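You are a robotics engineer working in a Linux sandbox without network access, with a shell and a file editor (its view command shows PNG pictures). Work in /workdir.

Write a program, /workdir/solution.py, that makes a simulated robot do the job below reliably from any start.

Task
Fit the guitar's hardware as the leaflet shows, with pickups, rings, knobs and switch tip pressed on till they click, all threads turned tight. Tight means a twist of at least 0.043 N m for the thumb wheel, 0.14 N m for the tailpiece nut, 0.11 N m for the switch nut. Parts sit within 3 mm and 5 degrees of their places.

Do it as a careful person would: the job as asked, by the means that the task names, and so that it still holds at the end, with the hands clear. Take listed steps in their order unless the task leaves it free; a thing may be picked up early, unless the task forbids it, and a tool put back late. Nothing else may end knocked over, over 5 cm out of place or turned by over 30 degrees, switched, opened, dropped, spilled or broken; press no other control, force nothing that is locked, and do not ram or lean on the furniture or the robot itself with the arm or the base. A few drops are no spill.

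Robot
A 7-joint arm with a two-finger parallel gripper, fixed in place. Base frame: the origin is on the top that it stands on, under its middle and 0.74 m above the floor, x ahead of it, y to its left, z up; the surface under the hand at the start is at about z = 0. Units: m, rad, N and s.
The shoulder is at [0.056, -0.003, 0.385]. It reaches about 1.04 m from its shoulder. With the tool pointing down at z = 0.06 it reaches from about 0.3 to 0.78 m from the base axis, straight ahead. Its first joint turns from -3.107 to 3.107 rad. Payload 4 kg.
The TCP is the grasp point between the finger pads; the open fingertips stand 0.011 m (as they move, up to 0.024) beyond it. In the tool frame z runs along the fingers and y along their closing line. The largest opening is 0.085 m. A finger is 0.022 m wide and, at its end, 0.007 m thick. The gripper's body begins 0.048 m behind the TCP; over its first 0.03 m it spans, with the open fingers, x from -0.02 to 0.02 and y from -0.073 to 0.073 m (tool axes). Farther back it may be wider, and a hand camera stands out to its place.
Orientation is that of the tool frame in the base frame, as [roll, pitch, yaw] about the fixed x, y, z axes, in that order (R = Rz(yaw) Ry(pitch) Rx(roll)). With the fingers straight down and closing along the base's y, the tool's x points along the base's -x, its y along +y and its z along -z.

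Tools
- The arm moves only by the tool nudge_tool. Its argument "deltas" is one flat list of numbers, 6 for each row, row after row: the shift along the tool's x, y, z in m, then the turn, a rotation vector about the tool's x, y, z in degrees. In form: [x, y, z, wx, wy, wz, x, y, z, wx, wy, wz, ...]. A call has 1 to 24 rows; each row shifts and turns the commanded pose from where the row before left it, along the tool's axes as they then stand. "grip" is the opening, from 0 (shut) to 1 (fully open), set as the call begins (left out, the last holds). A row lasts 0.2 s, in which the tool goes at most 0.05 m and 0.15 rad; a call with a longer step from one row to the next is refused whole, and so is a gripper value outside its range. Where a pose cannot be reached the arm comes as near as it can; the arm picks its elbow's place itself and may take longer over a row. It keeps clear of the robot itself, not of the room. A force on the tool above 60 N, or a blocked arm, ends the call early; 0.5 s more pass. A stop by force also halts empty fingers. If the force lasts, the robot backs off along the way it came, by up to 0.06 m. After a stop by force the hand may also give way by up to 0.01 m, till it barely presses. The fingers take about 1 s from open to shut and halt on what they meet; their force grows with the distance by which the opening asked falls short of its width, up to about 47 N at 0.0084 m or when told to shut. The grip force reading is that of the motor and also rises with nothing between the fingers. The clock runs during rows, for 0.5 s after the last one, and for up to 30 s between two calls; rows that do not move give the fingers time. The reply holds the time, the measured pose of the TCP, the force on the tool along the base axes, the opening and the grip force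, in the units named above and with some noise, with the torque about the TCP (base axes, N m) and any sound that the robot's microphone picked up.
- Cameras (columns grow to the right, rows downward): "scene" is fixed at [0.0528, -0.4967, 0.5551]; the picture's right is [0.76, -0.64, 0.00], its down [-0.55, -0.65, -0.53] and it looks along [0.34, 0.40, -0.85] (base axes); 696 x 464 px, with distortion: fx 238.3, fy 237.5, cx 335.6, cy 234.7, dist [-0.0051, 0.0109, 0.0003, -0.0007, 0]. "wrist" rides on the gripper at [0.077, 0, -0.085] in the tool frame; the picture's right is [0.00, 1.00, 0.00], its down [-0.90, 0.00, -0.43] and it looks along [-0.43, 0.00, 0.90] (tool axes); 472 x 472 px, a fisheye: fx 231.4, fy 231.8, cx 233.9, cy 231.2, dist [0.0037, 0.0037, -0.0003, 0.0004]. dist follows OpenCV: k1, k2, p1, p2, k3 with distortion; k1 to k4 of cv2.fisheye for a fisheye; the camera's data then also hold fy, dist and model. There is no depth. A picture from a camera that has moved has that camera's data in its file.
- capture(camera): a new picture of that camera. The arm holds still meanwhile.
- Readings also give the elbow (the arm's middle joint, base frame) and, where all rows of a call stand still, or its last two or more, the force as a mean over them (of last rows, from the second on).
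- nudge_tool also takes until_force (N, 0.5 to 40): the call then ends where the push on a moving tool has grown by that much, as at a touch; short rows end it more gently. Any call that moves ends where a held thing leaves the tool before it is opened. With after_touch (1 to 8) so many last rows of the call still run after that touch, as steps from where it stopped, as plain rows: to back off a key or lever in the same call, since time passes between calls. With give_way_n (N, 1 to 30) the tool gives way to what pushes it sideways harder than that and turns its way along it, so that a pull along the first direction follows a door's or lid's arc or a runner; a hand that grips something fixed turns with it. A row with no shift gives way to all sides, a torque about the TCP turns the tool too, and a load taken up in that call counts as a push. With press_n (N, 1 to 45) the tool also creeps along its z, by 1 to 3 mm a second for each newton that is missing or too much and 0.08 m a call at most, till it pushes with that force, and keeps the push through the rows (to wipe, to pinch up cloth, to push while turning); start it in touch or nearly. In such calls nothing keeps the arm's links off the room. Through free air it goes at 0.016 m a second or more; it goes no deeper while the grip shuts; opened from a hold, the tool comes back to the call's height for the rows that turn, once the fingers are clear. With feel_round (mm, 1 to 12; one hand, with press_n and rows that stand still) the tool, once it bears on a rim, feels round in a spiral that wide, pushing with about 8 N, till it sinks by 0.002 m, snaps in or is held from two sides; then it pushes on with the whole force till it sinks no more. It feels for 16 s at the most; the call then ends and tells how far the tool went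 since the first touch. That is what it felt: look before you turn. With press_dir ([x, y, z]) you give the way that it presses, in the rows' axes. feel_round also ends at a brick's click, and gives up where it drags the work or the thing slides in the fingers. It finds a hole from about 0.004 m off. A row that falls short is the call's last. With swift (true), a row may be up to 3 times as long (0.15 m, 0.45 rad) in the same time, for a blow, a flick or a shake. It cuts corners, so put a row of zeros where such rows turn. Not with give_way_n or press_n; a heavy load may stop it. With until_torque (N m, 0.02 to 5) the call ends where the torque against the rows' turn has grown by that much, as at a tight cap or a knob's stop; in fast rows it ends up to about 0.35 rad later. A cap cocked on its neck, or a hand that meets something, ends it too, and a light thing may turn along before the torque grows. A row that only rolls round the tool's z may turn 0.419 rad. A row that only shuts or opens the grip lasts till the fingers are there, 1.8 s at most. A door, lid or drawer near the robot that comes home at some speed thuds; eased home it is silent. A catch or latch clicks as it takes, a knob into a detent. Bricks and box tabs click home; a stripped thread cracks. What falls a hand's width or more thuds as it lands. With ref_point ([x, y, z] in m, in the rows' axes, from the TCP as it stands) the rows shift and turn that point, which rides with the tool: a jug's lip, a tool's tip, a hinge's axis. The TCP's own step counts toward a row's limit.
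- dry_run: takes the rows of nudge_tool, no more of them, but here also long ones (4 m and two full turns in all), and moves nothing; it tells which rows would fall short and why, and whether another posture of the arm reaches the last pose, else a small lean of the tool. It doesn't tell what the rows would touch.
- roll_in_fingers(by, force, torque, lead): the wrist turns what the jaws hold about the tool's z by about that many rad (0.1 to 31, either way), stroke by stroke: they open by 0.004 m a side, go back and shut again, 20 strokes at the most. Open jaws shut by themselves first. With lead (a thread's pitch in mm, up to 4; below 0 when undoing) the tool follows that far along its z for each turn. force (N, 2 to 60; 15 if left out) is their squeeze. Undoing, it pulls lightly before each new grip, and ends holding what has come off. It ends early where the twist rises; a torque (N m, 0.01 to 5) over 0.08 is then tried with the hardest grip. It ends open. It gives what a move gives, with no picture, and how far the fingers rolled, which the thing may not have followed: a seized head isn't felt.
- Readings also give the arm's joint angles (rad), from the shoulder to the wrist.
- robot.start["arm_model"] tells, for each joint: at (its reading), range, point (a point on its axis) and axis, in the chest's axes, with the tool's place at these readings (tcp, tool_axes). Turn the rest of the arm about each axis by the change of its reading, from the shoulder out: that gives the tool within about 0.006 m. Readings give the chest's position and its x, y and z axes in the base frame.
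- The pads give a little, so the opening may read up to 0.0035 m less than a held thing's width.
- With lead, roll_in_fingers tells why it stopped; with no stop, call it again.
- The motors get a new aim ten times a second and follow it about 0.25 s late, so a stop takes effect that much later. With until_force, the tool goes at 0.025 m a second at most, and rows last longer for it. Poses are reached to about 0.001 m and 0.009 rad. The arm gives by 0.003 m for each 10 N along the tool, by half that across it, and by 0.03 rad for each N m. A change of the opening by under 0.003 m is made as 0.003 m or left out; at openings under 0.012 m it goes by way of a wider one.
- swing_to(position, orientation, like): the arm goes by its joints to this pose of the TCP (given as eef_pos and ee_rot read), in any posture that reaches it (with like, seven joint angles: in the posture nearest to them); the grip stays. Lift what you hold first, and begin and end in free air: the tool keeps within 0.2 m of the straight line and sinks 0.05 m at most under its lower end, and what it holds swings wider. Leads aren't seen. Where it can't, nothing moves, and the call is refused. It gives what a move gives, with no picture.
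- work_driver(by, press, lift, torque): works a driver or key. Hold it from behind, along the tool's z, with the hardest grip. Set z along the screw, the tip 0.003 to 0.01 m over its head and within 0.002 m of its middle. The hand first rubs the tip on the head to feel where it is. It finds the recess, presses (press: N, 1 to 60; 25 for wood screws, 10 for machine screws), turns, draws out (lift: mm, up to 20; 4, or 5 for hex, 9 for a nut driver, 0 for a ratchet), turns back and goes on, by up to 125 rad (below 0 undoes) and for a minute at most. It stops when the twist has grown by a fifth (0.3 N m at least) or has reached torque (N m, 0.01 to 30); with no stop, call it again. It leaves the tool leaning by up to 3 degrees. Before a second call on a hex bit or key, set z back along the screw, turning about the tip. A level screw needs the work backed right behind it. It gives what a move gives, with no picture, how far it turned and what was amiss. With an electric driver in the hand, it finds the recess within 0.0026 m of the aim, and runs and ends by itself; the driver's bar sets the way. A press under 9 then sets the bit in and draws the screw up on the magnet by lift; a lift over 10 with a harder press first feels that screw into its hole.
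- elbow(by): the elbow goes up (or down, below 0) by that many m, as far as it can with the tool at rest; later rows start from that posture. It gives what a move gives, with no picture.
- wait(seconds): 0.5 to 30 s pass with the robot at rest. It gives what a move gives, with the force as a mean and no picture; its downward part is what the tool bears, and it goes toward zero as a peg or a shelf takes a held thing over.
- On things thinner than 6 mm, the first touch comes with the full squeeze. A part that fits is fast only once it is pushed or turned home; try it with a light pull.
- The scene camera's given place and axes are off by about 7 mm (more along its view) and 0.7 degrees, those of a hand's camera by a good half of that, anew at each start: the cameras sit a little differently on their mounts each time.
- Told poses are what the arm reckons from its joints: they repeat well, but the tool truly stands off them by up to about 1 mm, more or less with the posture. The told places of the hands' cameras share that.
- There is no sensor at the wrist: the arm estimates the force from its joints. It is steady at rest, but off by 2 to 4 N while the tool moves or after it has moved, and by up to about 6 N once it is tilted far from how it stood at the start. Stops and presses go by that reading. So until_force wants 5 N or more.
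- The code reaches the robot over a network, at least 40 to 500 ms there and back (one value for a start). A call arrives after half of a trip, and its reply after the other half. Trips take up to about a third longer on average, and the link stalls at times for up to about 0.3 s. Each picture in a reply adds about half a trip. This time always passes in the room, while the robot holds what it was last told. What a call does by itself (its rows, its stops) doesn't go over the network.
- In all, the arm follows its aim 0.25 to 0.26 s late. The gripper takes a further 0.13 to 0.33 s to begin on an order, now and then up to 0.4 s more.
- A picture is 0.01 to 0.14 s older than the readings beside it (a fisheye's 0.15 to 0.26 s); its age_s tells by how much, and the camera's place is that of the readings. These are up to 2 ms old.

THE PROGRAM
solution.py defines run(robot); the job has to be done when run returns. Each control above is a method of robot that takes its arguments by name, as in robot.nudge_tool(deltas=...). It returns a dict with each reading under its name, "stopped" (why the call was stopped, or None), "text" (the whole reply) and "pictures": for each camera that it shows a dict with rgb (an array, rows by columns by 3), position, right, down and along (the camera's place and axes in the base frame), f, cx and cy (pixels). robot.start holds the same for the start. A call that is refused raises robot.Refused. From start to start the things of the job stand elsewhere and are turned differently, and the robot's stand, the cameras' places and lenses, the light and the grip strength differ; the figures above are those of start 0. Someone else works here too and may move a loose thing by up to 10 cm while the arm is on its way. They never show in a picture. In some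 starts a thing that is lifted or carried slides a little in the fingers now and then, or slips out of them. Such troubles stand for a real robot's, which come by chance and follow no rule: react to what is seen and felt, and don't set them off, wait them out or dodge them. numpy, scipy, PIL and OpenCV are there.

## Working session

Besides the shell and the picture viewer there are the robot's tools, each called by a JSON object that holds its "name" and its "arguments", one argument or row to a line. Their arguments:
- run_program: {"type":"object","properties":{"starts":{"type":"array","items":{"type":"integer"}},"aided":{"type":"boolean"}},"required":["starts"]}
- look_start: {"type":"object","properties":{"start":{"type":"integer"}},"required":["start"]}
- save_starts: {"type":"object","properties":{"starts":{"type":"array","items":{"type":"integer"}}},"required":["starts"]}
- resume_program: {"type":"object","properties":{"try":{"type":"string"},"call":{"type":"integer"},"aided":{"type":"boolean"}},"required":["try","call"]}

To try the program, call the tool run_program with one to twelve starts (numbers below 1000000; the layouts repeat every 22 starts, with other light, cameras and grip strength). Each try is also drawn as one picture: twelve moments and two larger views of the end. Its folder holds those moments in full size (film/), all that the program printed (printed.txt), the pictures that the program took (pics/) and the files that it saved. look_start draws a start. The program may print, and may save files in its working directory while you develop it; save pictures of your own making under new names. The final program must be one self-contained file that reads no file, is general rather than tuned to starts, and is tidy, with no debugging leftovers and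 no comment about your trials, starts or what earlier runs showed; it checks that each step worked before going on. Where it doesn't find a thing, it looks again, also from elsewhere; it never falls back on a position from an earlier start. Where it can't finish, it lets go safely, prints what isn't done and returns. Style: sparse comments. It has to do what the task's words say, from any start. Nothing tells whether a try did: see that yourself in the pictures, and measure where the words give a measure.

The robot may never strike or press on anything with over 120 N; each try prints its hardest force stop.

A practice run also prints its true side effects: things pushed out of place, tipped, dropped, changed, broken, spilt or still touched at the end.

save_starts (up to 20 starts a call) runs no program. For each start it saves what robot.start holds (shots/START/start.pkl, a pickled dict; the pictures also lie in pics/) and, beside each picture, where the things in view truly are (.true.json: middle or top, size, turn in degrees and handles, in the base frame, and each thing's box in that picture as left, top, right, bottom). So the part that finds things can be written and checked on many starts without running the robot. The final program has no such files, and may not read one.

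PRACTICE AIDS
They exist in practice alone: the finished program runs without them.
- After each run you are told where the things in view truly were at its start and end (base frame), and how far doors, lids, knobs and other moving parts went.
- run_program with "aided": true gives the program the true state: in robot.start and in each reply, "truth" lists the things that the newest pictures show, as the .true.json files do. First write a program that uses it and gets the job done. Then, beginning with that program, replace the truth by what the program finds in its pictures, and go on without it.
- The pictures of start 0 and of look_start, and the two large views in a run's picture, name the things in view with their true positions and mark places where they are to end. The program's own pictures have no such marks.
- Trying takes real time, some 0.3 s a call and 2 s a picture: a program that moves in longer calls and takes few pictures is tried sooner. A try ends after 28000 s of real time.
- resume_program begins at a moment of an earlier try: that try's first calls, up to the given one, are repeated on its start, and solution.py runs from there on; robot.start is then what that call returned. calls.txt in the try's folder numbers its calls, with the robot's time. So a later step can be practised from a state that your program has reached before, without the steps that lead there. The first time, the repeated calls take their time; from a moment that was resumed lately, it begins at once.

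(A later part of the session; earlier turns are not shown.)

```bash
cd /workdir && wc -l src/*.py && ls dev && cat dev/t_drop.py && cat dev/t_log.py && wc dev/t_opt.py
```

```text
   90 src/a_base.py
  154 src/b_arm.py
   82 src/c_view.py
  139 src/d_guitar.py
  175 src/e_parts.py
  156 src/f_room.py
  358 src/g_vision.py
  110 src/h_pilot.py
  129 src/i_scout.py
  484 src/j_fitter.py
 1877 total
ba.py
base.py
build.py
cam.py
ds.py
ed.py
exp.py
fails.py
fuzz.py
h1.npy
layouts.py
mem.sh
posts.py
pr.sh
reg_plan.py
reg_see.py
resume.py
rv.py
sol.py
t_collect.py
t_drop.py
t_lab.py
t_log.py
t_opt.py
t_x.py
P_DROP = 0.6
class Dev(Dev):
    fell = ()
    def truth_of(s, kind):
        return [(unplaced(s.room.frame, np.array(t['centre']) * 1000).round().astype(int).tolist(), t['tilt']) for t in s.robot.truth if NAMES.get(t['name']) and NAMES[t['name']].size == kind.size]
    def search(s):
        kind = s.astray.kind; known = list(s.room.loose); super().search()
        s.say('   found', [s.desc(p) for p in s.room.loose if p not in known], 'truth', s.truth_of(kind))
    def put_on(s, job):
        rng = np.random.default_rng([JOBS.index(job), int(abs(s.mount[0]) * 1000)])
        _, pose = s.seating(job, s.grasp)
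        if job not in s.fell and pose is not None and rng.random() < P_DROP:
            s.fell += (job,); u = rng.random(); tcp, axes = pose; zero = tcp[2] - job.kind.engaged
            s.placed, s.clicked = s.held, False
            grip = min(1, (s.grasp.width + 8) / 85); v = np.zeros(3)
            if u < .08:
                s.move(at_height(s.aim[0], rng.uniform(s.aim[0][2], 125)), step=20); v = 10 * UP
            elif u < .68:
                poses, _ = s.route(at_height(tcp, zero + 42), axes); a, b = s.chain.polar(*poses[0]), s.chain.polar(*poses[-1]); w = rng.uniform(.1, .9)
                mid = s.chain.from_polar(*(a + w * (b - a))); v = s.chain.from_polar(*(a + (w + .05) * (b - a)))[0] - mid[0]
                v *= min(25, np.linalg.norm(v) * 20 * (1 - w) / 3) / np.linalg.norm(v); s.travel(*mid)
            else:
                s.travel(at_height(tcp + [*rng.normal(size=2) * .7, 0], rng.uniform(zero + (30 if job.kind is PLATE else job.kind.catch + 3), 125)), axes)
            s.say('DROP u %.2f at' % u, unplaced(s.room.frame, s.tcp).round())
            s.send([[*(s.axes.T @ v / 1000), 0, 0, 0]] * 3, grip=grip)
        super().put_on(job)
    def candidates(s, kind, passed):
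        s.surveys = 0; return super().candidates(kind, passed)
    def survey(s, *a):
        s.surveys = getattr(s, 'surveys', 0) + 1
        if s.surveys > 2: raise Impasse('dev: one survey only')
        super().survey(*a)
    def work(s):
        if not STATE:
            s.insist(s.calibrate); s.insist(s.survey)
        for i, job in enumerate(JOBS):
            if job not in s.room.fitted and (ONLY is None or i in ONLY):
                try: s.insist(s.fit, job)
                except Impasse as e:
                    print('FAILED', i, job.kind.name, e); s.dump('fail%02d.pkl' % i); s.insist(s.free_hand); s.placed = s.astray = None; s.room.fitted.append(job)
import pickle, io, time, traceback
np.set_printoptions(suppress=True, linewidth=200, precision=1)
NAMES={'guitar bridge':BRIDGE,'guitar tailpiece':TAILPIECE,'switch plate':PLATE,'guitar pickup':SILVER_PICKUP,'pickup ring':RING,'thumb wheel':WHEEL,'tailpiece nut':CAP,'volume knob':GOLD_KNOB,'tone knob':BLACK_KNOB,'switch nut':SWITCH_NUT,'switch tip':TIP}
STD = ('time', 'eef_pos', 'ee_rot', 'contact_force', 'torque', 'opening', 'finger_force', 'joint angles', 'elbow', 'joints allow', 'chest', 'mean force')
CONST = list(LOOKS) + JOBS + [Part, Room, Guitar, Chain, Grasp]
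STATE = None; FIX = 0; FIRST = 0; LAST = 99; ONLY = None
class Pk(pickle._Pickler):
    def persistent_id(s, o): return next((str(i) for i, c in enumerate(CONST) if c is o), None)
class Upk(pickle.Unpickler):
    def persistent_load(s, i): return CONST[int(i)]
class Spy:
    def __init__(s, robot): s.r = robot; s.start = robot.start; s.Refused = robot.Refused; s.n = 0; s.truth = []; s.trace = open('trace.txt', 'w'); s.pics = []; s.t = 0
    def __getattr__(s, k):
        def f(**kw):
            s.n += 1
            who = '>'.join({fr.name: 0 for fr in traceback.extract_stack()[:-1] if fr.name not in ('_run_module_as_main', '_run_code', 'call', 'send', 'run', '<module>', 'work', 'insist', 'wrapped', '<genexpr>', 'f', 'fit')})[-60:]
            d = {a: b for a, b in kw.items() if a not in ('deltas', 'like', 'orientation', 'position', 'ref_point', 'press_dir')}
            try: rep = getattr(s.r, k)(**kw)
            except s.Refused as e:
                s.n -= 1; print(s.n, who, k, 'REFUSED', e, np.round(kw.get('position', 0), 3), np.round(kw.get('like', 0), 2).tolist(), file=s.trace, flush=True); raise
            if k == 'capture':
                s.truth = rep.get('truth', []); print(s.n, 'capture', len(s.pics), file=s.trace); s.pics.append(s.n)
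            else:
                s.t = rep['time']
                att = np.degrees(attitude(Rotation.from_euler('xyz', rep['ee_rot']).as_matrix()))
                print(s.n, '%.0f' % s.t, who, k[:5], len(kw.get('deltas', ())) // 6, d or '', np.array(rep['eef_pos']) * 1000, att, 'F', np.array(rep['contact_force']), 'w %.1f %.0fN' % (rep['opening'] * 1000, rep['finger_force']),
                      [l[:110] for l in rep['text'].split('\n') if not l.startswith(STD)] or '', file=s.trace, flush=True)
            return rep
        return f
class Done(Exception): pass
LOG = open('log.txt', 'w'); _print = print
def print(*a, **k):
    if 'file' in k or not str(a[0]).startswith('Trying'): _print(*a, **k)
    if 'file' not in k: _print('>>>', *a, file=LOG, flush=True)
class Dev(Fitter):
    def __init__(s, robot):
        if STATE:
            s.shunned = []; s.__dict__.update(Upk(io.BytesIO(bytes.fromhex(STATE))).load()); s.robot = robot; robot.n = s.n + FIX; s.read(robot.start)
        else: super().__init__(robot)
        s.shots = []
    def say(s, *a): print('[%d %.0fs]' % (s.robot.n, s.robot.t), *a, file=LOG, flush=True)
    def err(s, part):
        T = [t for t in s.robot.truth if t['name'] in NAMES and NAMES[t['name']].size == part.kind.size]
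        t = min(T, key=lambda t: apart(np.array(t['centre']) * 1000, part.centre), default=None)
        if t is None or apart(np.array(t['centre']) * 1000, part.centre) > 120: return ''
        return 'err %s dyaw %.0f tilt %s' % (part.centre - np.array(t['centre']) * 1000, 0 if part.kind.round else np.degrees(wrap(bearing(part.axes[:, 0]) - np.radians(t['yaw']), PI)), t['tilt'])
    def desc(s, p): return '%s %.2f %s t%.0f%s' % (p.kind.name, p.score, unplaced(s.room.frame, p.centre).round(), np.degrees(p.tilt), '*' * int(p.tumbled))
    def look(s):
        v = super().look(); s.shots.append((s.robot.n, v.told, v.focal, v.centre, v.bend, v.opening, s.robot.truth))
        return v
    def dump(s, name):
        s.n = s.robot.n; f = io.BytesIO(); Pk(f).dump({k: v for k, v in s.__dict__.items() if k not in ('robot', 'shots')}); open(name, 'wb').write(f.getvalue())
        pickle.dump(s.shots, open('shots.pkl', 'wb'))
    def calibrate(s):
        super().calibrate(); s.say('guitar', s.room.guitar.pose * [1, 1, 57.3], 'mount', s.mount, 'gains', s.gains * 10)
    def register(s):
        super().register(); s.say('register', (s.room.guitar.pose - s.room.frame) * [1, 1, 57.3])
    def push_neck(s, turn):
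        s.say('turn by %.1f' % np.degrees(turn)); super().push_neck(turn)
    def noted(s, what, t, n):
        r = s.room
        s.say('noted', len(s.shots) - n, what, '%.0fs' % (time.process_time() - t), 'rail', bool(r.rail), len(r.stand_ups), len(r.loose), 'lack', [k.name for k in {j.kind for j in JOBS} if sum(p.kind is k for p in r.loose) < sum(j.kind is k and j not in r.fitted for j in JOBS)], 'weak', [s.desc(p) for p in r.loose if p.score < .33])
    def survey(s, *a):
        t, n = time.process_time(), len(s.shots); super().survey(*a); s.noted('survey', t, n)
    def search(s):
        t, n, p = time.process_time(), len(s.shots), s.astray; s.dump('search%04d.pkl' % s.robot.n); super().search(); s.noted('search ' + s.desc(p), t, n)
    def inspect(s, guess):
        p = super().inspect(guess); s.say('inspect', s.desc(guess), '->', p and s.desc(p), p and s.err(p)); return p
    def pick(s, part, take):
        s.say('pick', np.degrees(attitude(take.pose[1])), 'w %.0f %.0f' % (take.grasp.width, take.opening), take.shift if take.shift.any() else ''); super().pick(part, take)
    def put_down(s, job=None):
        super().put_down(job); s.say('put down', s.desc(s.room.loose[-1]), np.degrees(attitude(s.axes)))
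    def drag(s, part):
        a = s.desc(part); r = super().drag(part); s.say('drag', a, r, s.desc(part), np.degrees(attitude(s.axes))); return r
    def put_on(s, job):
        super().put_on(job); s.say('put on', np.degrees(attitude(s.axes)))
    def touch(s, job, height):
        h = super().touch(job, height); s.say('touch', h and round(h, 1), 'home', job.kind.home, np.degrees(attitude(s.axes)), 'clicked' if s.clicked else ''); return h
    def call(s, name, *a, **k):
        super().call(name, *a, **k)
        if name == 'roll_in_fingers': s.say('roll', 'twist' in s.text)
    def fit(s, job):
        i = JOBS.index(job)
        if i > LAST: raise Done
        if not os.path.exists('state%02d.pkl' % i): s.dump('state%02d.pkl' % i); s.say('JOB', i, job.kind.name)
        super().fit(job)
    def work(s):
        if not STATE:
            s.insist(s.calibrate); s.insist(s.survey)
        for i, job in enumerate(JOBS):
            if job not in s.room.fitted and (ONLY is None or i in ONLY):
                s.insist(s.fit, job)
import os, resource
def run(robot):
    f = Dev(Spy(robot))
    try:
        for step in (f.work, lambda: f.insist(f.withdraw)):
            try: step()
            except Trouble as e: print('Stopped:', e)
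            except Done: pass
    except Exception: print(traceback.format_exc()[-1500:])
    f.dump('state99.pkl')
    print('Not done:', [j.kind.name for j in JOBS if j not in f.room.fitted], 'cpu %.0f' % time.process_time(), 'MB', resource.getrusage(0).ru_maxrss // 1000)
1 0 1 dev/t_opt.py
```

```bash
cd /workdir && cat src/j_fitter.py
```

```text
LEANS = both_ways(0.04, 0.1, 0.18, 0.27, 0.36, 0.45)
STEEP_LEANS = [0.55, -0.55, 0.65, -0.65, 0.75, -0.75, -0.87, -1.0]
REST = -0.012  # the guitar's turn while it is worked on
TURNS = -np.arange(0.06, 0.28, 0.03), np.arange(0.12, 0.28, 0.03)
Take = namedtuple("Take", "pose grasp opening lift shift")


class Carrier(Scout):
    """Takes parts, sets them down, and turns the guitar where its neck covers them."""

    held = grasp = None

    def read(self, reply, keep_aim=False):
        super().read(reply, keep_aim)
        self.check_hold()

    def check_hold(self):
        if self.held and not (self.squeeze > 5 and -4.5 < self.opening - self.grasp.width < 2.5):
            self.astray = replace(self.held, centre=self.tcp + self.axes @ self.grasp.offset,
                                  axes=self.axes @ self.grasp.turn, tumbled=True)
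            self.held = self.load = None
            raise Trouble(f"the {self.astray.kind.name} left the fingers")

    def takes(self, part, odd=False, without=None):
        """Ways to take a part with their costs, one for each way that it can sit in the fingers."""
        kind, solids = part.kind, self.room.solids(without or part)
        heights = sorted({kind.hold, max(kind.hold, 1.5)}) if part.upright else [1.5]
        if kind.slender and part.tilt > 1:
            heights = [2 * part.extent(UP) - 4.5]
        for extra, ways, point, width, gripped in handles(part, odd):
            lift, shift = way_out(gripped, solids)
            if shift is None:
                continue
            for lean in LEANS + (STEEP_LEANS if odd or not part.upright else []):
                for height, spare in product(heights, (11, 6)):
                    opening = min(85, 2 * part.extent(ways[0]) + spare)
                    poses = [grip_pose(point, pointing(bearing(way) - PI / 2, lean), width, part.bottom + height)
                             for way in ways]
                    cost, pose = self.easiest(poses, opening, solids)
                    if pose is not None:
                        cost += extra + (spare < 11) + np.linalg.norm(shift) / 12
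                        yield cost, Take(pose, Grasp.of(gripped, *pose, width), opening, lift, shift)
                        break

    def seating(self, job, grasp):
        """The cost of bringing a part in this grasp to its place, and the tool's pose there or None."""
        kind = job.kind
        yaws = np.arange(24) * PI / 12 if kind.round else (PI / 2, -PI / 2)
        poses = [grasp.pose(seated(job, self.room.guitar, kind.engaged, yaw)) for yaw in yaws]
        poses = [pose for pose in poses if abs(pose[1][2, 1]) < 0.05 and pose[1][2, 2] < -0.6]
        return self.easiest(poses, grasp.width + 6, self.room.solids())

    def direct_take(self, part, job):
        """The best way to take the part that also suits its place, or None."""
        best = math.inf, None
        if part.upright or (part.kind.round and abs(part.axes[2, 2]) < 0.1):
            for cost, take in self.takes(part):
                if cost < best[0]:
                    best = min(best, (cost + self.seating(job, take.grasp)[0], take), key=first)
        return best[1]

    def any_take(self, part, without=None):
        """The best way to take the part so as to set it down again, or None."""
        return min(((cost + set_downs(part.kind, take.grasp)[0][0], take)
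                    for cost, take in self.takes(part, True, without)), key=first, default=(0, None))[1]

    def pick(self, part, take):
        tcp, axes = take.pose
        over = tcp + (2 * part.extent(UP) + 5) * UP
        self.grip(take.opening)
        self.travel(over, axes)
        self.settle(over, axes)
        self.room.loose.remove(part)
        self.astray = part
        if not self.lower(tcp[2] + 2, 3) and self.tcp[2] > tcp[2] + 3:
            self.shunned.append(take.pose)
            raise Trouble(f"the fingers did not pass the {part.kind.name}")
        self.settle(tcp, axes)
        self.grip(take.grasp.width - part.kind.squeeze)
        if self.squeeze < 5 or not -4.5 < self.opening - take.grasp.width < 2.5:
            self.shunned.append(take.pose)
            raise Trouble(f"the fingers missed the {part.kind.name}")
        self.held, self.grasp, self.astray = part, take.grasp, None
        self.load = np.c_[Part(part.kind, *take.grasp[:2]).corners(), np.full(27, 2)]
        self.move(self.aim[0] + take.lift * UP, step=6)
        if take.shift.any() and not self.move(self.aim[0] + take.shift, step=4, until_force=10):
            raise Trouble(f"something is in the {part.kind.name}'s way")

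    def release(self, spare=6, back=0):
        self.held = self.load = None
        self.grip(self.grasp.width + spare)
        if back:
            self.move(self.tcp - back * self.axes[:, 2], step=3, slack=8)
        self.lift(35)

    def free_spots(self, solids):
        """Places on the bare table with room round them, the handiest first."""
        (left, right), (front, back) = AREA
        spots = vec(*(self.room.place(x, y) for x, y in
                      product(range(left + 50, right - 50, 20), range(front + 50, back - 50, 20))))
        room = gaps(spots, solids).min(1) - max(self.held.kind.size) / 2
        radius = np.linalg.norm((spots - self.chain.shoulder)[:, :2], axis=1)
        cost = np.abs(radius - 450) + np.maximum(0, 250 - spots[:, 0]) * (spots[:, 1] > 0)
        cost += 0.5 * np.linalg.norm(spots - self.tcp, axis=1) - 4 * np.minimum(room, 60)
        return spots[np.argsort(cost)][room[np.argsort(cost)] > 22]

    def put_down(self, job=None):
        """Sets the held part on the table as upright as it can, if possible where it suits the job."""
        kind, solids, home = self.held.kind, self.room.solids(), self.room.turned(0)
        spots, options = self.free_spots(np.vstack([solids, home.neck()]))[:60:10], []
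        for (_, lean, tilt), height in product(set_downs(kind, self.grasp), (0, 2, 4)):
            spare = 4 if tilt else 10
            for spot, turn in product(spots, both_ways(0.5, 1, 1.5, 2, 2.5)):
                part = Part(kind, spot, pointing(self.inward(spot) + turn, lean, tilt) @ self.grasp.turn)
                part.centre = spot + (part.extent(UP) + height) * UP
                cost, pose = self.easiest([self.grasp.pose(part)], self.grasp.width + spare, solids, 6)
                if pose is not None:
                    options.append((cost, pose, replace(part.settled(0), tumbled=self.held.tumbled)))
            if options:
                break
        else:
            raise Trouble(f"there is no room to set the {kind.name} down")
        options.sort(key=first)
        _, (tcp, axes), part = next((option for option in options if job and self.direct_take(option[2], job)), options[0])
        self.travel(tcp + 25 * UP, axes)
        self.lower(tcp[2] - 0.5)
        self.room.loose.append(part)
        self.release(spare, 15 if tilt else 0)

    def push_neck(self, turn):
        """Eases the neck aside with a finger on either side of it."""
        guitar, neck = self.room.guitar, self.room.neck()
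        pivot, goal = guitar.place(0, PIVOT), self.room.turned(guitar.pose[2] + turn - self.room.frame[2])
        solids = np.array([solid for solid in self.room.solids() if tuple(solid) not in neck[:-1]])

        def turned(tcp, axes):
            return pivot + spin(turn) @ (tcp - pivot), spin(turn) @ axes

        # A grip near the body takes it along most, which undoes its drift to one side.
        drift = unplaced(self.room.frame, pivot)[0] - 4
        for y in (-220, -270, -320, -370, -420)[::1 if drift * turn < 0 else -1]:
            poses = [grip_pose(guitar.place(0, y, 48), pointing(guitar.pose[2] + side, lean), 56, 36)
                     for side, lean in product((PI / 2, -PI / 2), both_ways(0.1))]
            _, pose = self.easiest([pose for pose in poses if self.easiest([turned(*pose)], 66, solids)[1]], 66, solids)
            if pose is not None:
                break
        else:
            raise Trouble("the neck is out of reach")
        self.grip(66)
        self.travel(pose[0] + 35 * UP, pose[1])
        if self.lower(pose[0][2], 4):
            self.grip(38)
            self.move(*turned(*pose), step=3, rest=2, slack=30)
            self.aim = self.tcp, self.axes
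            self.grip(66)
            guitar.pose = goal.guitar.pose
        self.lift(50)
        self.register()

    def turn_guitar(self, turn=REST):
        """Turns the guitar by this much from how it lay at first."""
        for _ in range(5):
            lack = wrap(self.room.frame[2] + turn - self.room.guitar.pose[2])
            if abs(lack) < 0.015:
                return
            self.push_neck(np.clip(lack + math.copysign(0.012, lack), -0.4, 0.4))

    def free_turns(self, turns):
        """Those of the turns to one side that the things round the guitar leave room for."""
        return list(takewhile(lambda turn: not self.room.turned(turn).is_crowded(), turns))

    def uncover(self, part):
        """Turns the guitar just so far that the fingers can get at a part beside it. Returns whether it did."""
        room, best = self.room, (math.inf, None)
        if part.bottom > 20:
            return False
        for turn in [REST] + self.free_turns(TURNS[0]) + self.free_turns(TURNS[1]):
            self.room = room.turned(turn)
            cost = min((cost for cost, _ in self.takes(part, True)), default=math.inf)
            best = min(best, (cost + 8 * abs(turn), turn), key=first)
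        self.room = room
        if best[1] is None or abs(room.frame[2] + best[1] - room.guitar.pose[2]) < 0.02:
            return False
        self.turn_guitar(best[1])
        return True

    def slides(self, part):
        """The level shifts that a part has room for, those that end with most room round it first."""
        solids, top, solid = self.room.solids(part), part.centre[2] + part.extent(UP), vec(*part.solid())
        walls = solids[(solids[:, 7] > part.bottom + 2) & (solids[:, 6] < top)]
        outline, options = placed(solid, polygon(*2 * solid[3:5], top)), []
        for distance, side in product((8, 16, 28, 45, 70), np.arange(16) * PI / 8):
            shift = distance * heading(side)
            room = [gaps(outline + share * shift, walls).min() for share in np.linspace(0, 1, 10)]
            if min(room) > min(room[0], 1) - 0.5:
                around = np.sort(gaps((part.centre + shift)[None], solids[solids[:, 7] > part.bottom + 5])[0])
                options.append((distance / 10 - np.minimum(around[:3], 45) @ [1, 0.5, 0.25], shift))
        return [shift for _, shift in sorted(options, key=first)]

    def way_to_drag(self, part):
        """A pose with the shut fingertips on the part, and a shift after which it can be taken; or None."""
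        solids, top = self.room.solids(part), part.centre[2] + part.extent(UP)
        inset = 0.95 if part.kind is RING else 0.55
        spots = [at_height(part.centre + inset * (corner - part.centre), top)
                 for corner in part.corners() if corner[2] > top - 2.5]
        poses = [(spot - axes @ vec(PAD * np.sign(lean), 0, overhang(0)), axes)
                 for spot, lean in product(spots, both_ways(0.18, 0.4, -0.65))
                 for axes in (pointing(self.room.guitar.pose[2] + yaw, lean) for yaw in np.arange(8) * PI / 4)]
        poses = [pose for pose in poses if self.effort(*pose) < math.inf and clearance(solids, *pose, 0) > 1.5]
        for shift in self.slides(part)[:30]:
            _, pose = self.easiest([(tcp, axes) for tcp, axes in poses if self.effort(tcp + shift, axes) < math.inf and all(
                clearance(solids, tcp + share * shift, axes, 0) > 1.5 for share in (1, 0.6, 0.3))], 0, solids)
            if pose is not None and self.any_take(replace(part, centre=part.centre + shift), part):
                return *pose, shift
        return None

    def drag(self, part):
        """Slides a part into the open. Returns whether it tried."""
        way = self.way_to_drag(part)
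        if way:
            tcp, axes, shift = way
            self.grip(0)
            self.travel(tcp + 20 * UP, axes)
            self.settle(tcp + 20 * UP, axes)
            self.shunned.append((tcp, axes))
            if not self.lower(tcp[2] - 4) and self.tcp[2] < tcp[2] + 3:
                self.send(self.rows(self.tcp + shift, self.axes, 3.5)[0], press_n=8, press_dir=(-self.axes[2]).tolist())
                part.centre = part.centre + shift
            self.lift(40)
        return bool(way)

    def candidates(self, kind, passed):
        """Yields the parts of a kind that were not passed over, and looks farther afield when there is none."""
        for shift, turns in ((None, ()), (80, ()), (0, TURNS[0][:5]), (80, TURNS[1][:3]), (40, ())):
            if shift is not None:
                self.turn_guitar([REST, *self.free_turns(turns)][-1])
                self.room.loose = [part for part in self.room.loose if part not in passed]
                self.survey(shift, kind)
            for _ in range(10):
                if self.astray:
                    self.search()
                parts = [part for part in self.room.loose if part.kind is kind and part not in passed]
                if not parts:
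                    break
                yield min(parts, key=lambda part: (part.tumbled and part.bottom < 30, apart(part.centre, self.tcp)))

    def fetch(self, job):
        passed = []
        for part in self.candidates(job.kind, passed):
            if self.any_take(part) is None:
                self.uncover(part)
            part = self.inspect(part)
            if part is None:
                continue
            if sum(apart(tcp, part.centre) < 25 for tcp, _ in self.shunned) % 3 == 2 and self.drag(part):
                continue
            take = self.direct_take(part, job)
            if take:
                return self.pick(part, take)
            take = self.any_take(part)
            if take:
                self.pick(part, take)
                self.put_down(job)
                self.turn_guitar()
            elif not (self.uncover(part) or self.drag(part)):
                passed.append(part)
        raise Impasse(f"no {job.kind.name} could be taken")


class Fitter(Carrier):
    """Fits the parts in the leaflet's order."""

    placed = None  # the part that is thought to lie on the job's place

    def put_on(self, job):
        kind = job.kind
        _, pose = self.seating(job, self.grasp)
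        if pose is None:
            raise Trouble(f"the {kind.name}'s place is out of reach")
        (tcp, axes), solids = pose, self.room.solids()
        zero = tcp[2] - kind.engaged
        goal = next((height for height in np.arange(kind.rest, kind.engaged, 0.5) if
                     clearance(solids, at_height(tcp, zero + height), axes, self.grasp.width + 6) > 1), kind.engaged)
        self.placed, self.clicked = self.held, False
        self.travel(at_height(tcp, zero + 42), axes)
        over = zero + (30 if kind is PLATE else kind.catch + 3)
        if self.lower(over, 4):
            self.settle(at_height(tcp, over), axes)
        for reach in (3, 6, None):
            self.lower(zero + goal - (1.5 if goal == kind.rest else 0))
            if self.tcp[2] < zero + goal + 1.3 or reach is None:
                break
            self.push(8, feel_round=reach)
        if self.tcp[2] > zero + kind.engaged + (3 if kind.thread else 1.3):
            raise Trouble(f"the {kind.name} did not go on")
        self.release()

    def touch(self, job, height):
        """Feels for the job's part from over this height. Returns that of its underside, or None."""
        kind = job.kind
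        top = self.room.guitar.place(job.x, job.y, TOP + kind.home + kind.size[2])
        yaws = np.arange(24) * PI / 12 if kind.round else (PI / 2, -PI / 2) if kind is RING else (0, PI, PI / 2, -PI / 2)
        poses = [(top - axes @ vec(PAD * np.sign(lean), 0, overhang(kind.straddle)), axes)
                 for lean in LEANS for axes in (pointing(self.room.guitar.pose[2] + yaw, lean) for yaw in yaws)]
        _, pose = self.easiest(poses, kind.straddle, self.room.solids(), 0.5)
        if pose is None:
            raise Trouble(f"the {kind.name}'s place is out of reach")
        (tcp, axes), zero = pose, pose[0][2] - kind.home
        self.grip(kind.straddle)
        self.travel(at_height(tcp, zero + max(height + 12, 32 - kind.size[2])), axes)
        if self.lower(zero + height + 4, 4):
            self.settle(at_height(tcp, zero + height + 4), axes)
            self.lower(tcp[2] - 4.5)
        return self.tcp[2] - zero if self.tcp[2] > tcp[2] - 2.7 else None

    def press(self):
        """Presses on from a touch until the part clicks."""
        for force in (15, 25, 35, 45):
            if not self.clicked:
                self.push(force)
        for _ in range(3):
            if not self.clicked and self.force[2] < 53:
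                self.send([[*(-self.axes[2] / 1000), 0, 0, 0], self.STILL])

    def reach_nut(self, job, yaws, leans):
        """Sets the open fingers round a nut at the first yaw, leaning so that they can pass all of them."""
        nut, solids = seated(job, self.room.guitar, job.kind.home), self.room.solids()
        width = job.kind.size[0]
        for lean in leans:
            poses = [grip_pose(nut.centre, pointing(self.inward(nut.centre) + yaw, lean), width,
                               nut.bottom + job.kind.hold) for yaw in yaws]
            if all(self.easiest([pose], width + 9, solids)[1] for pose in poses):
                tcp, axes = poses[0]
                self.grip(width + 9)
                self.travel(tcp + 30 * UP, axes)
                if not self.lower(tcp[2] + 2, 4):
                    raise Trouble(f"the fingers did not pass the {job.kind.name}")
                return self.settle(tcp, axes)
        raise Trouble(f"the {job.kind.name} is out of reach")

    def run_down(self, job, angle):
        """Turns a nut in strokes round its own axis, which also a leaning hand can do."""
        width, stroke, rows = job.kind.size[0], 2.1, 15
        self.reach_nut(job, (stroke / 2, 0, -stroke / 2), (0, 0.18, 0.27, 0.36))
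        centre = seated(job, self.room.guitar, job.kind.home).centre
        point = (self.axes.T @ (centre - self.tcp) / 1000).tolist()
        turn = np.degrees(-self.axes[2] * stroke / rows)
        start = self.tcp, self.axes
        for _ in range(math.ceil(angle / stroke)):
            self.send([self.STILL] + [[0, 0, 0, *turn]] * rows, grip=(width - 9) / 85, ref_point=point)
            if self.stopped or not -4.5 < self.opening - width < 2.5:
                raise Trouble(f"the {job.kind.name} could not be turned")
            self.send([self.STILL] + [[0, 0, 0, *-turn]] * rows, grip=(width + 9) / 85, ref_point=point)
            if not self.is_at(*start, 2.5):
                raise Trouble("the hand lost its place")
        self.lift(30)

    def screw(self, job, height):
        """Turns a nut until it sinks no more. Returns its height."""
        kind = job.kind
        for _ in range(6):
            self.lift(10)
            before = height
            self.run_down(job, max(6, kind.thread * (height - kind.home) / (kind.rest - kind.home)))
            height = self.touch(job, before)
            if height is None or before - height < 0.35:
                break
        return height

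    def tighten(self, job):
        """Turns a nut that is down until the wrist feels its twist. Returns whether it did."""
        for yaw in (0, 0.5, -0.4, 0.9, 0.25, -0.8):
            self.lift(10)
            self.reach_nut(job, (yaw, yaw - 0.5), (0, 0.04, 0.1, 0.18, 0.27, 0.36))
            self.call("roll_in_fingers", by=0.5, torque=job.kind.twist, lead=0.8)
            tight = "twist" in self.text
            self.grip(job.kind.size[0] + 9)
            if tight:
                return True
        return False

    def fasten(self, job):
        """Makes a part that was put on fast, and checks that it is home."""
        kind = job.kind
        self.astray = replace(seated(job, self.room.guitar, kind.rest), tumbled=True)
        height = self.touch(job, kind.catch)
        if height is not None and kind.rest + 1.5 < height < kind.catch + 3 and not kind.thread:
            self.push(12)
            self.lift(10)
            height = self.touch(job, height)
        if height is None or height > kind.rest + 3:
            self.placed = None
            raise Trouble(f"the {kind.name} is not on its place")
        if kind.thread:
            height = self.screw(job, height)
        elif kind.clicks:
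            self.press()
            self.lift(20)
            height = self.touch(job, height)
        if height is None or abs(height - kind.home) > 1.8 or (kind.clicks and not self.clicked):
            self.doubt_side(job)
            raise Trouble(f"the {kind.name} is not home")
        if kind.thread and not self.tighten(job):
            self.doubt_side(job)
            raise Trouble(f"the {kind.name} is not tight")
        self.astray = None
        self.lift(30)

    def doubt_side(self, job):
        """A part that fell, and that looks the same from both sides, may be on upside down."""
        if job.kind.two_faced and self.placed.tumbled:
            self.room.loose.append(replace(self.astray, axes=self.astray.axes @ FLIP))
            self.placed = self.astray = None

    def doubt_place(self, job):
        """Looks whether a part that may be on the job's place is clearly somewhere else."""
        known, seat = list(self.room.loose), seated(job, self.room.guitar, job.kind.rest)
        self.search()
        for part in distinct(self.room.loose, known):
            distance, skew = apart(part.centre, seat.centre), abs(part.axes[:, 0] @ seat.axes[:, 1])
            if part.score > 0.42 and not (distance < 3 and part.upright and (part.kind.round or skew < 0.06)):
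                self.placed = None
            elif distance < 60:
                self.room.loose.remove(part)

    def fit(self, job):
        self.check_guitar(job)
        if self.placed and self.astray:
            self.doubt_place(job)
        if self.placed is None:
            self.fetch(job)
            self.put_on(job)
            self.check_guitar(job)
        self.turn_guitar()
        self.fasten(job)
        self.placed = None
        self.room.fitted.append(job)
        self.note([])
        self.room.guitar.cavities = [y for y in self.room.guitar.cavities if (0, y) != job[1:]]

    def free_hand(self):
        if not self.held:
            self.grip(self.opening + 8)
        self.lift(40)
        if self.held:
            self.placed = None
            self.put_down()

    def insist(self, step, *arguments):
        """Does a step, and after a trouble frees the hand and does it again."""
        for attempt in range(10):
            try:
                if attempt:
                    self.free_hand()
                return step(*arguments)
            except Impasse:
                raise
            except Trouble as trouble:
                print(f"Trying again: {trouble}")
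        raise Impasse("a step failed every time")

    def work(self):
        self.insist(self.calibrate)
        self.insist(self.survey)
        for job in JOBS:
            self.insist(self.fit, job)

    def withdraw(self):
        self.free_hand()
        if self.room.guitar:
            self.turn_guitar()
        self.travel(at_height(self.chain.shoulder + 270 * heading(-0.7), 340), pointing(PI - 0.7))
        self.grip(85)


def run(robot):
    fitter = Fitter(robot)
    for step in (fitter.work, lambda: fitter.insist(fitter.withdraw)):
        try:
            step()
        except Trouble as trouble:
            print(f"Stopped: {trouble}")
    missing = [job.kind.name for job in JOBS if job not in fitter.room.fitted]
    print(f"Not done: {', '.join(missing)}" if missing else "All the hardware is fitted.")
```

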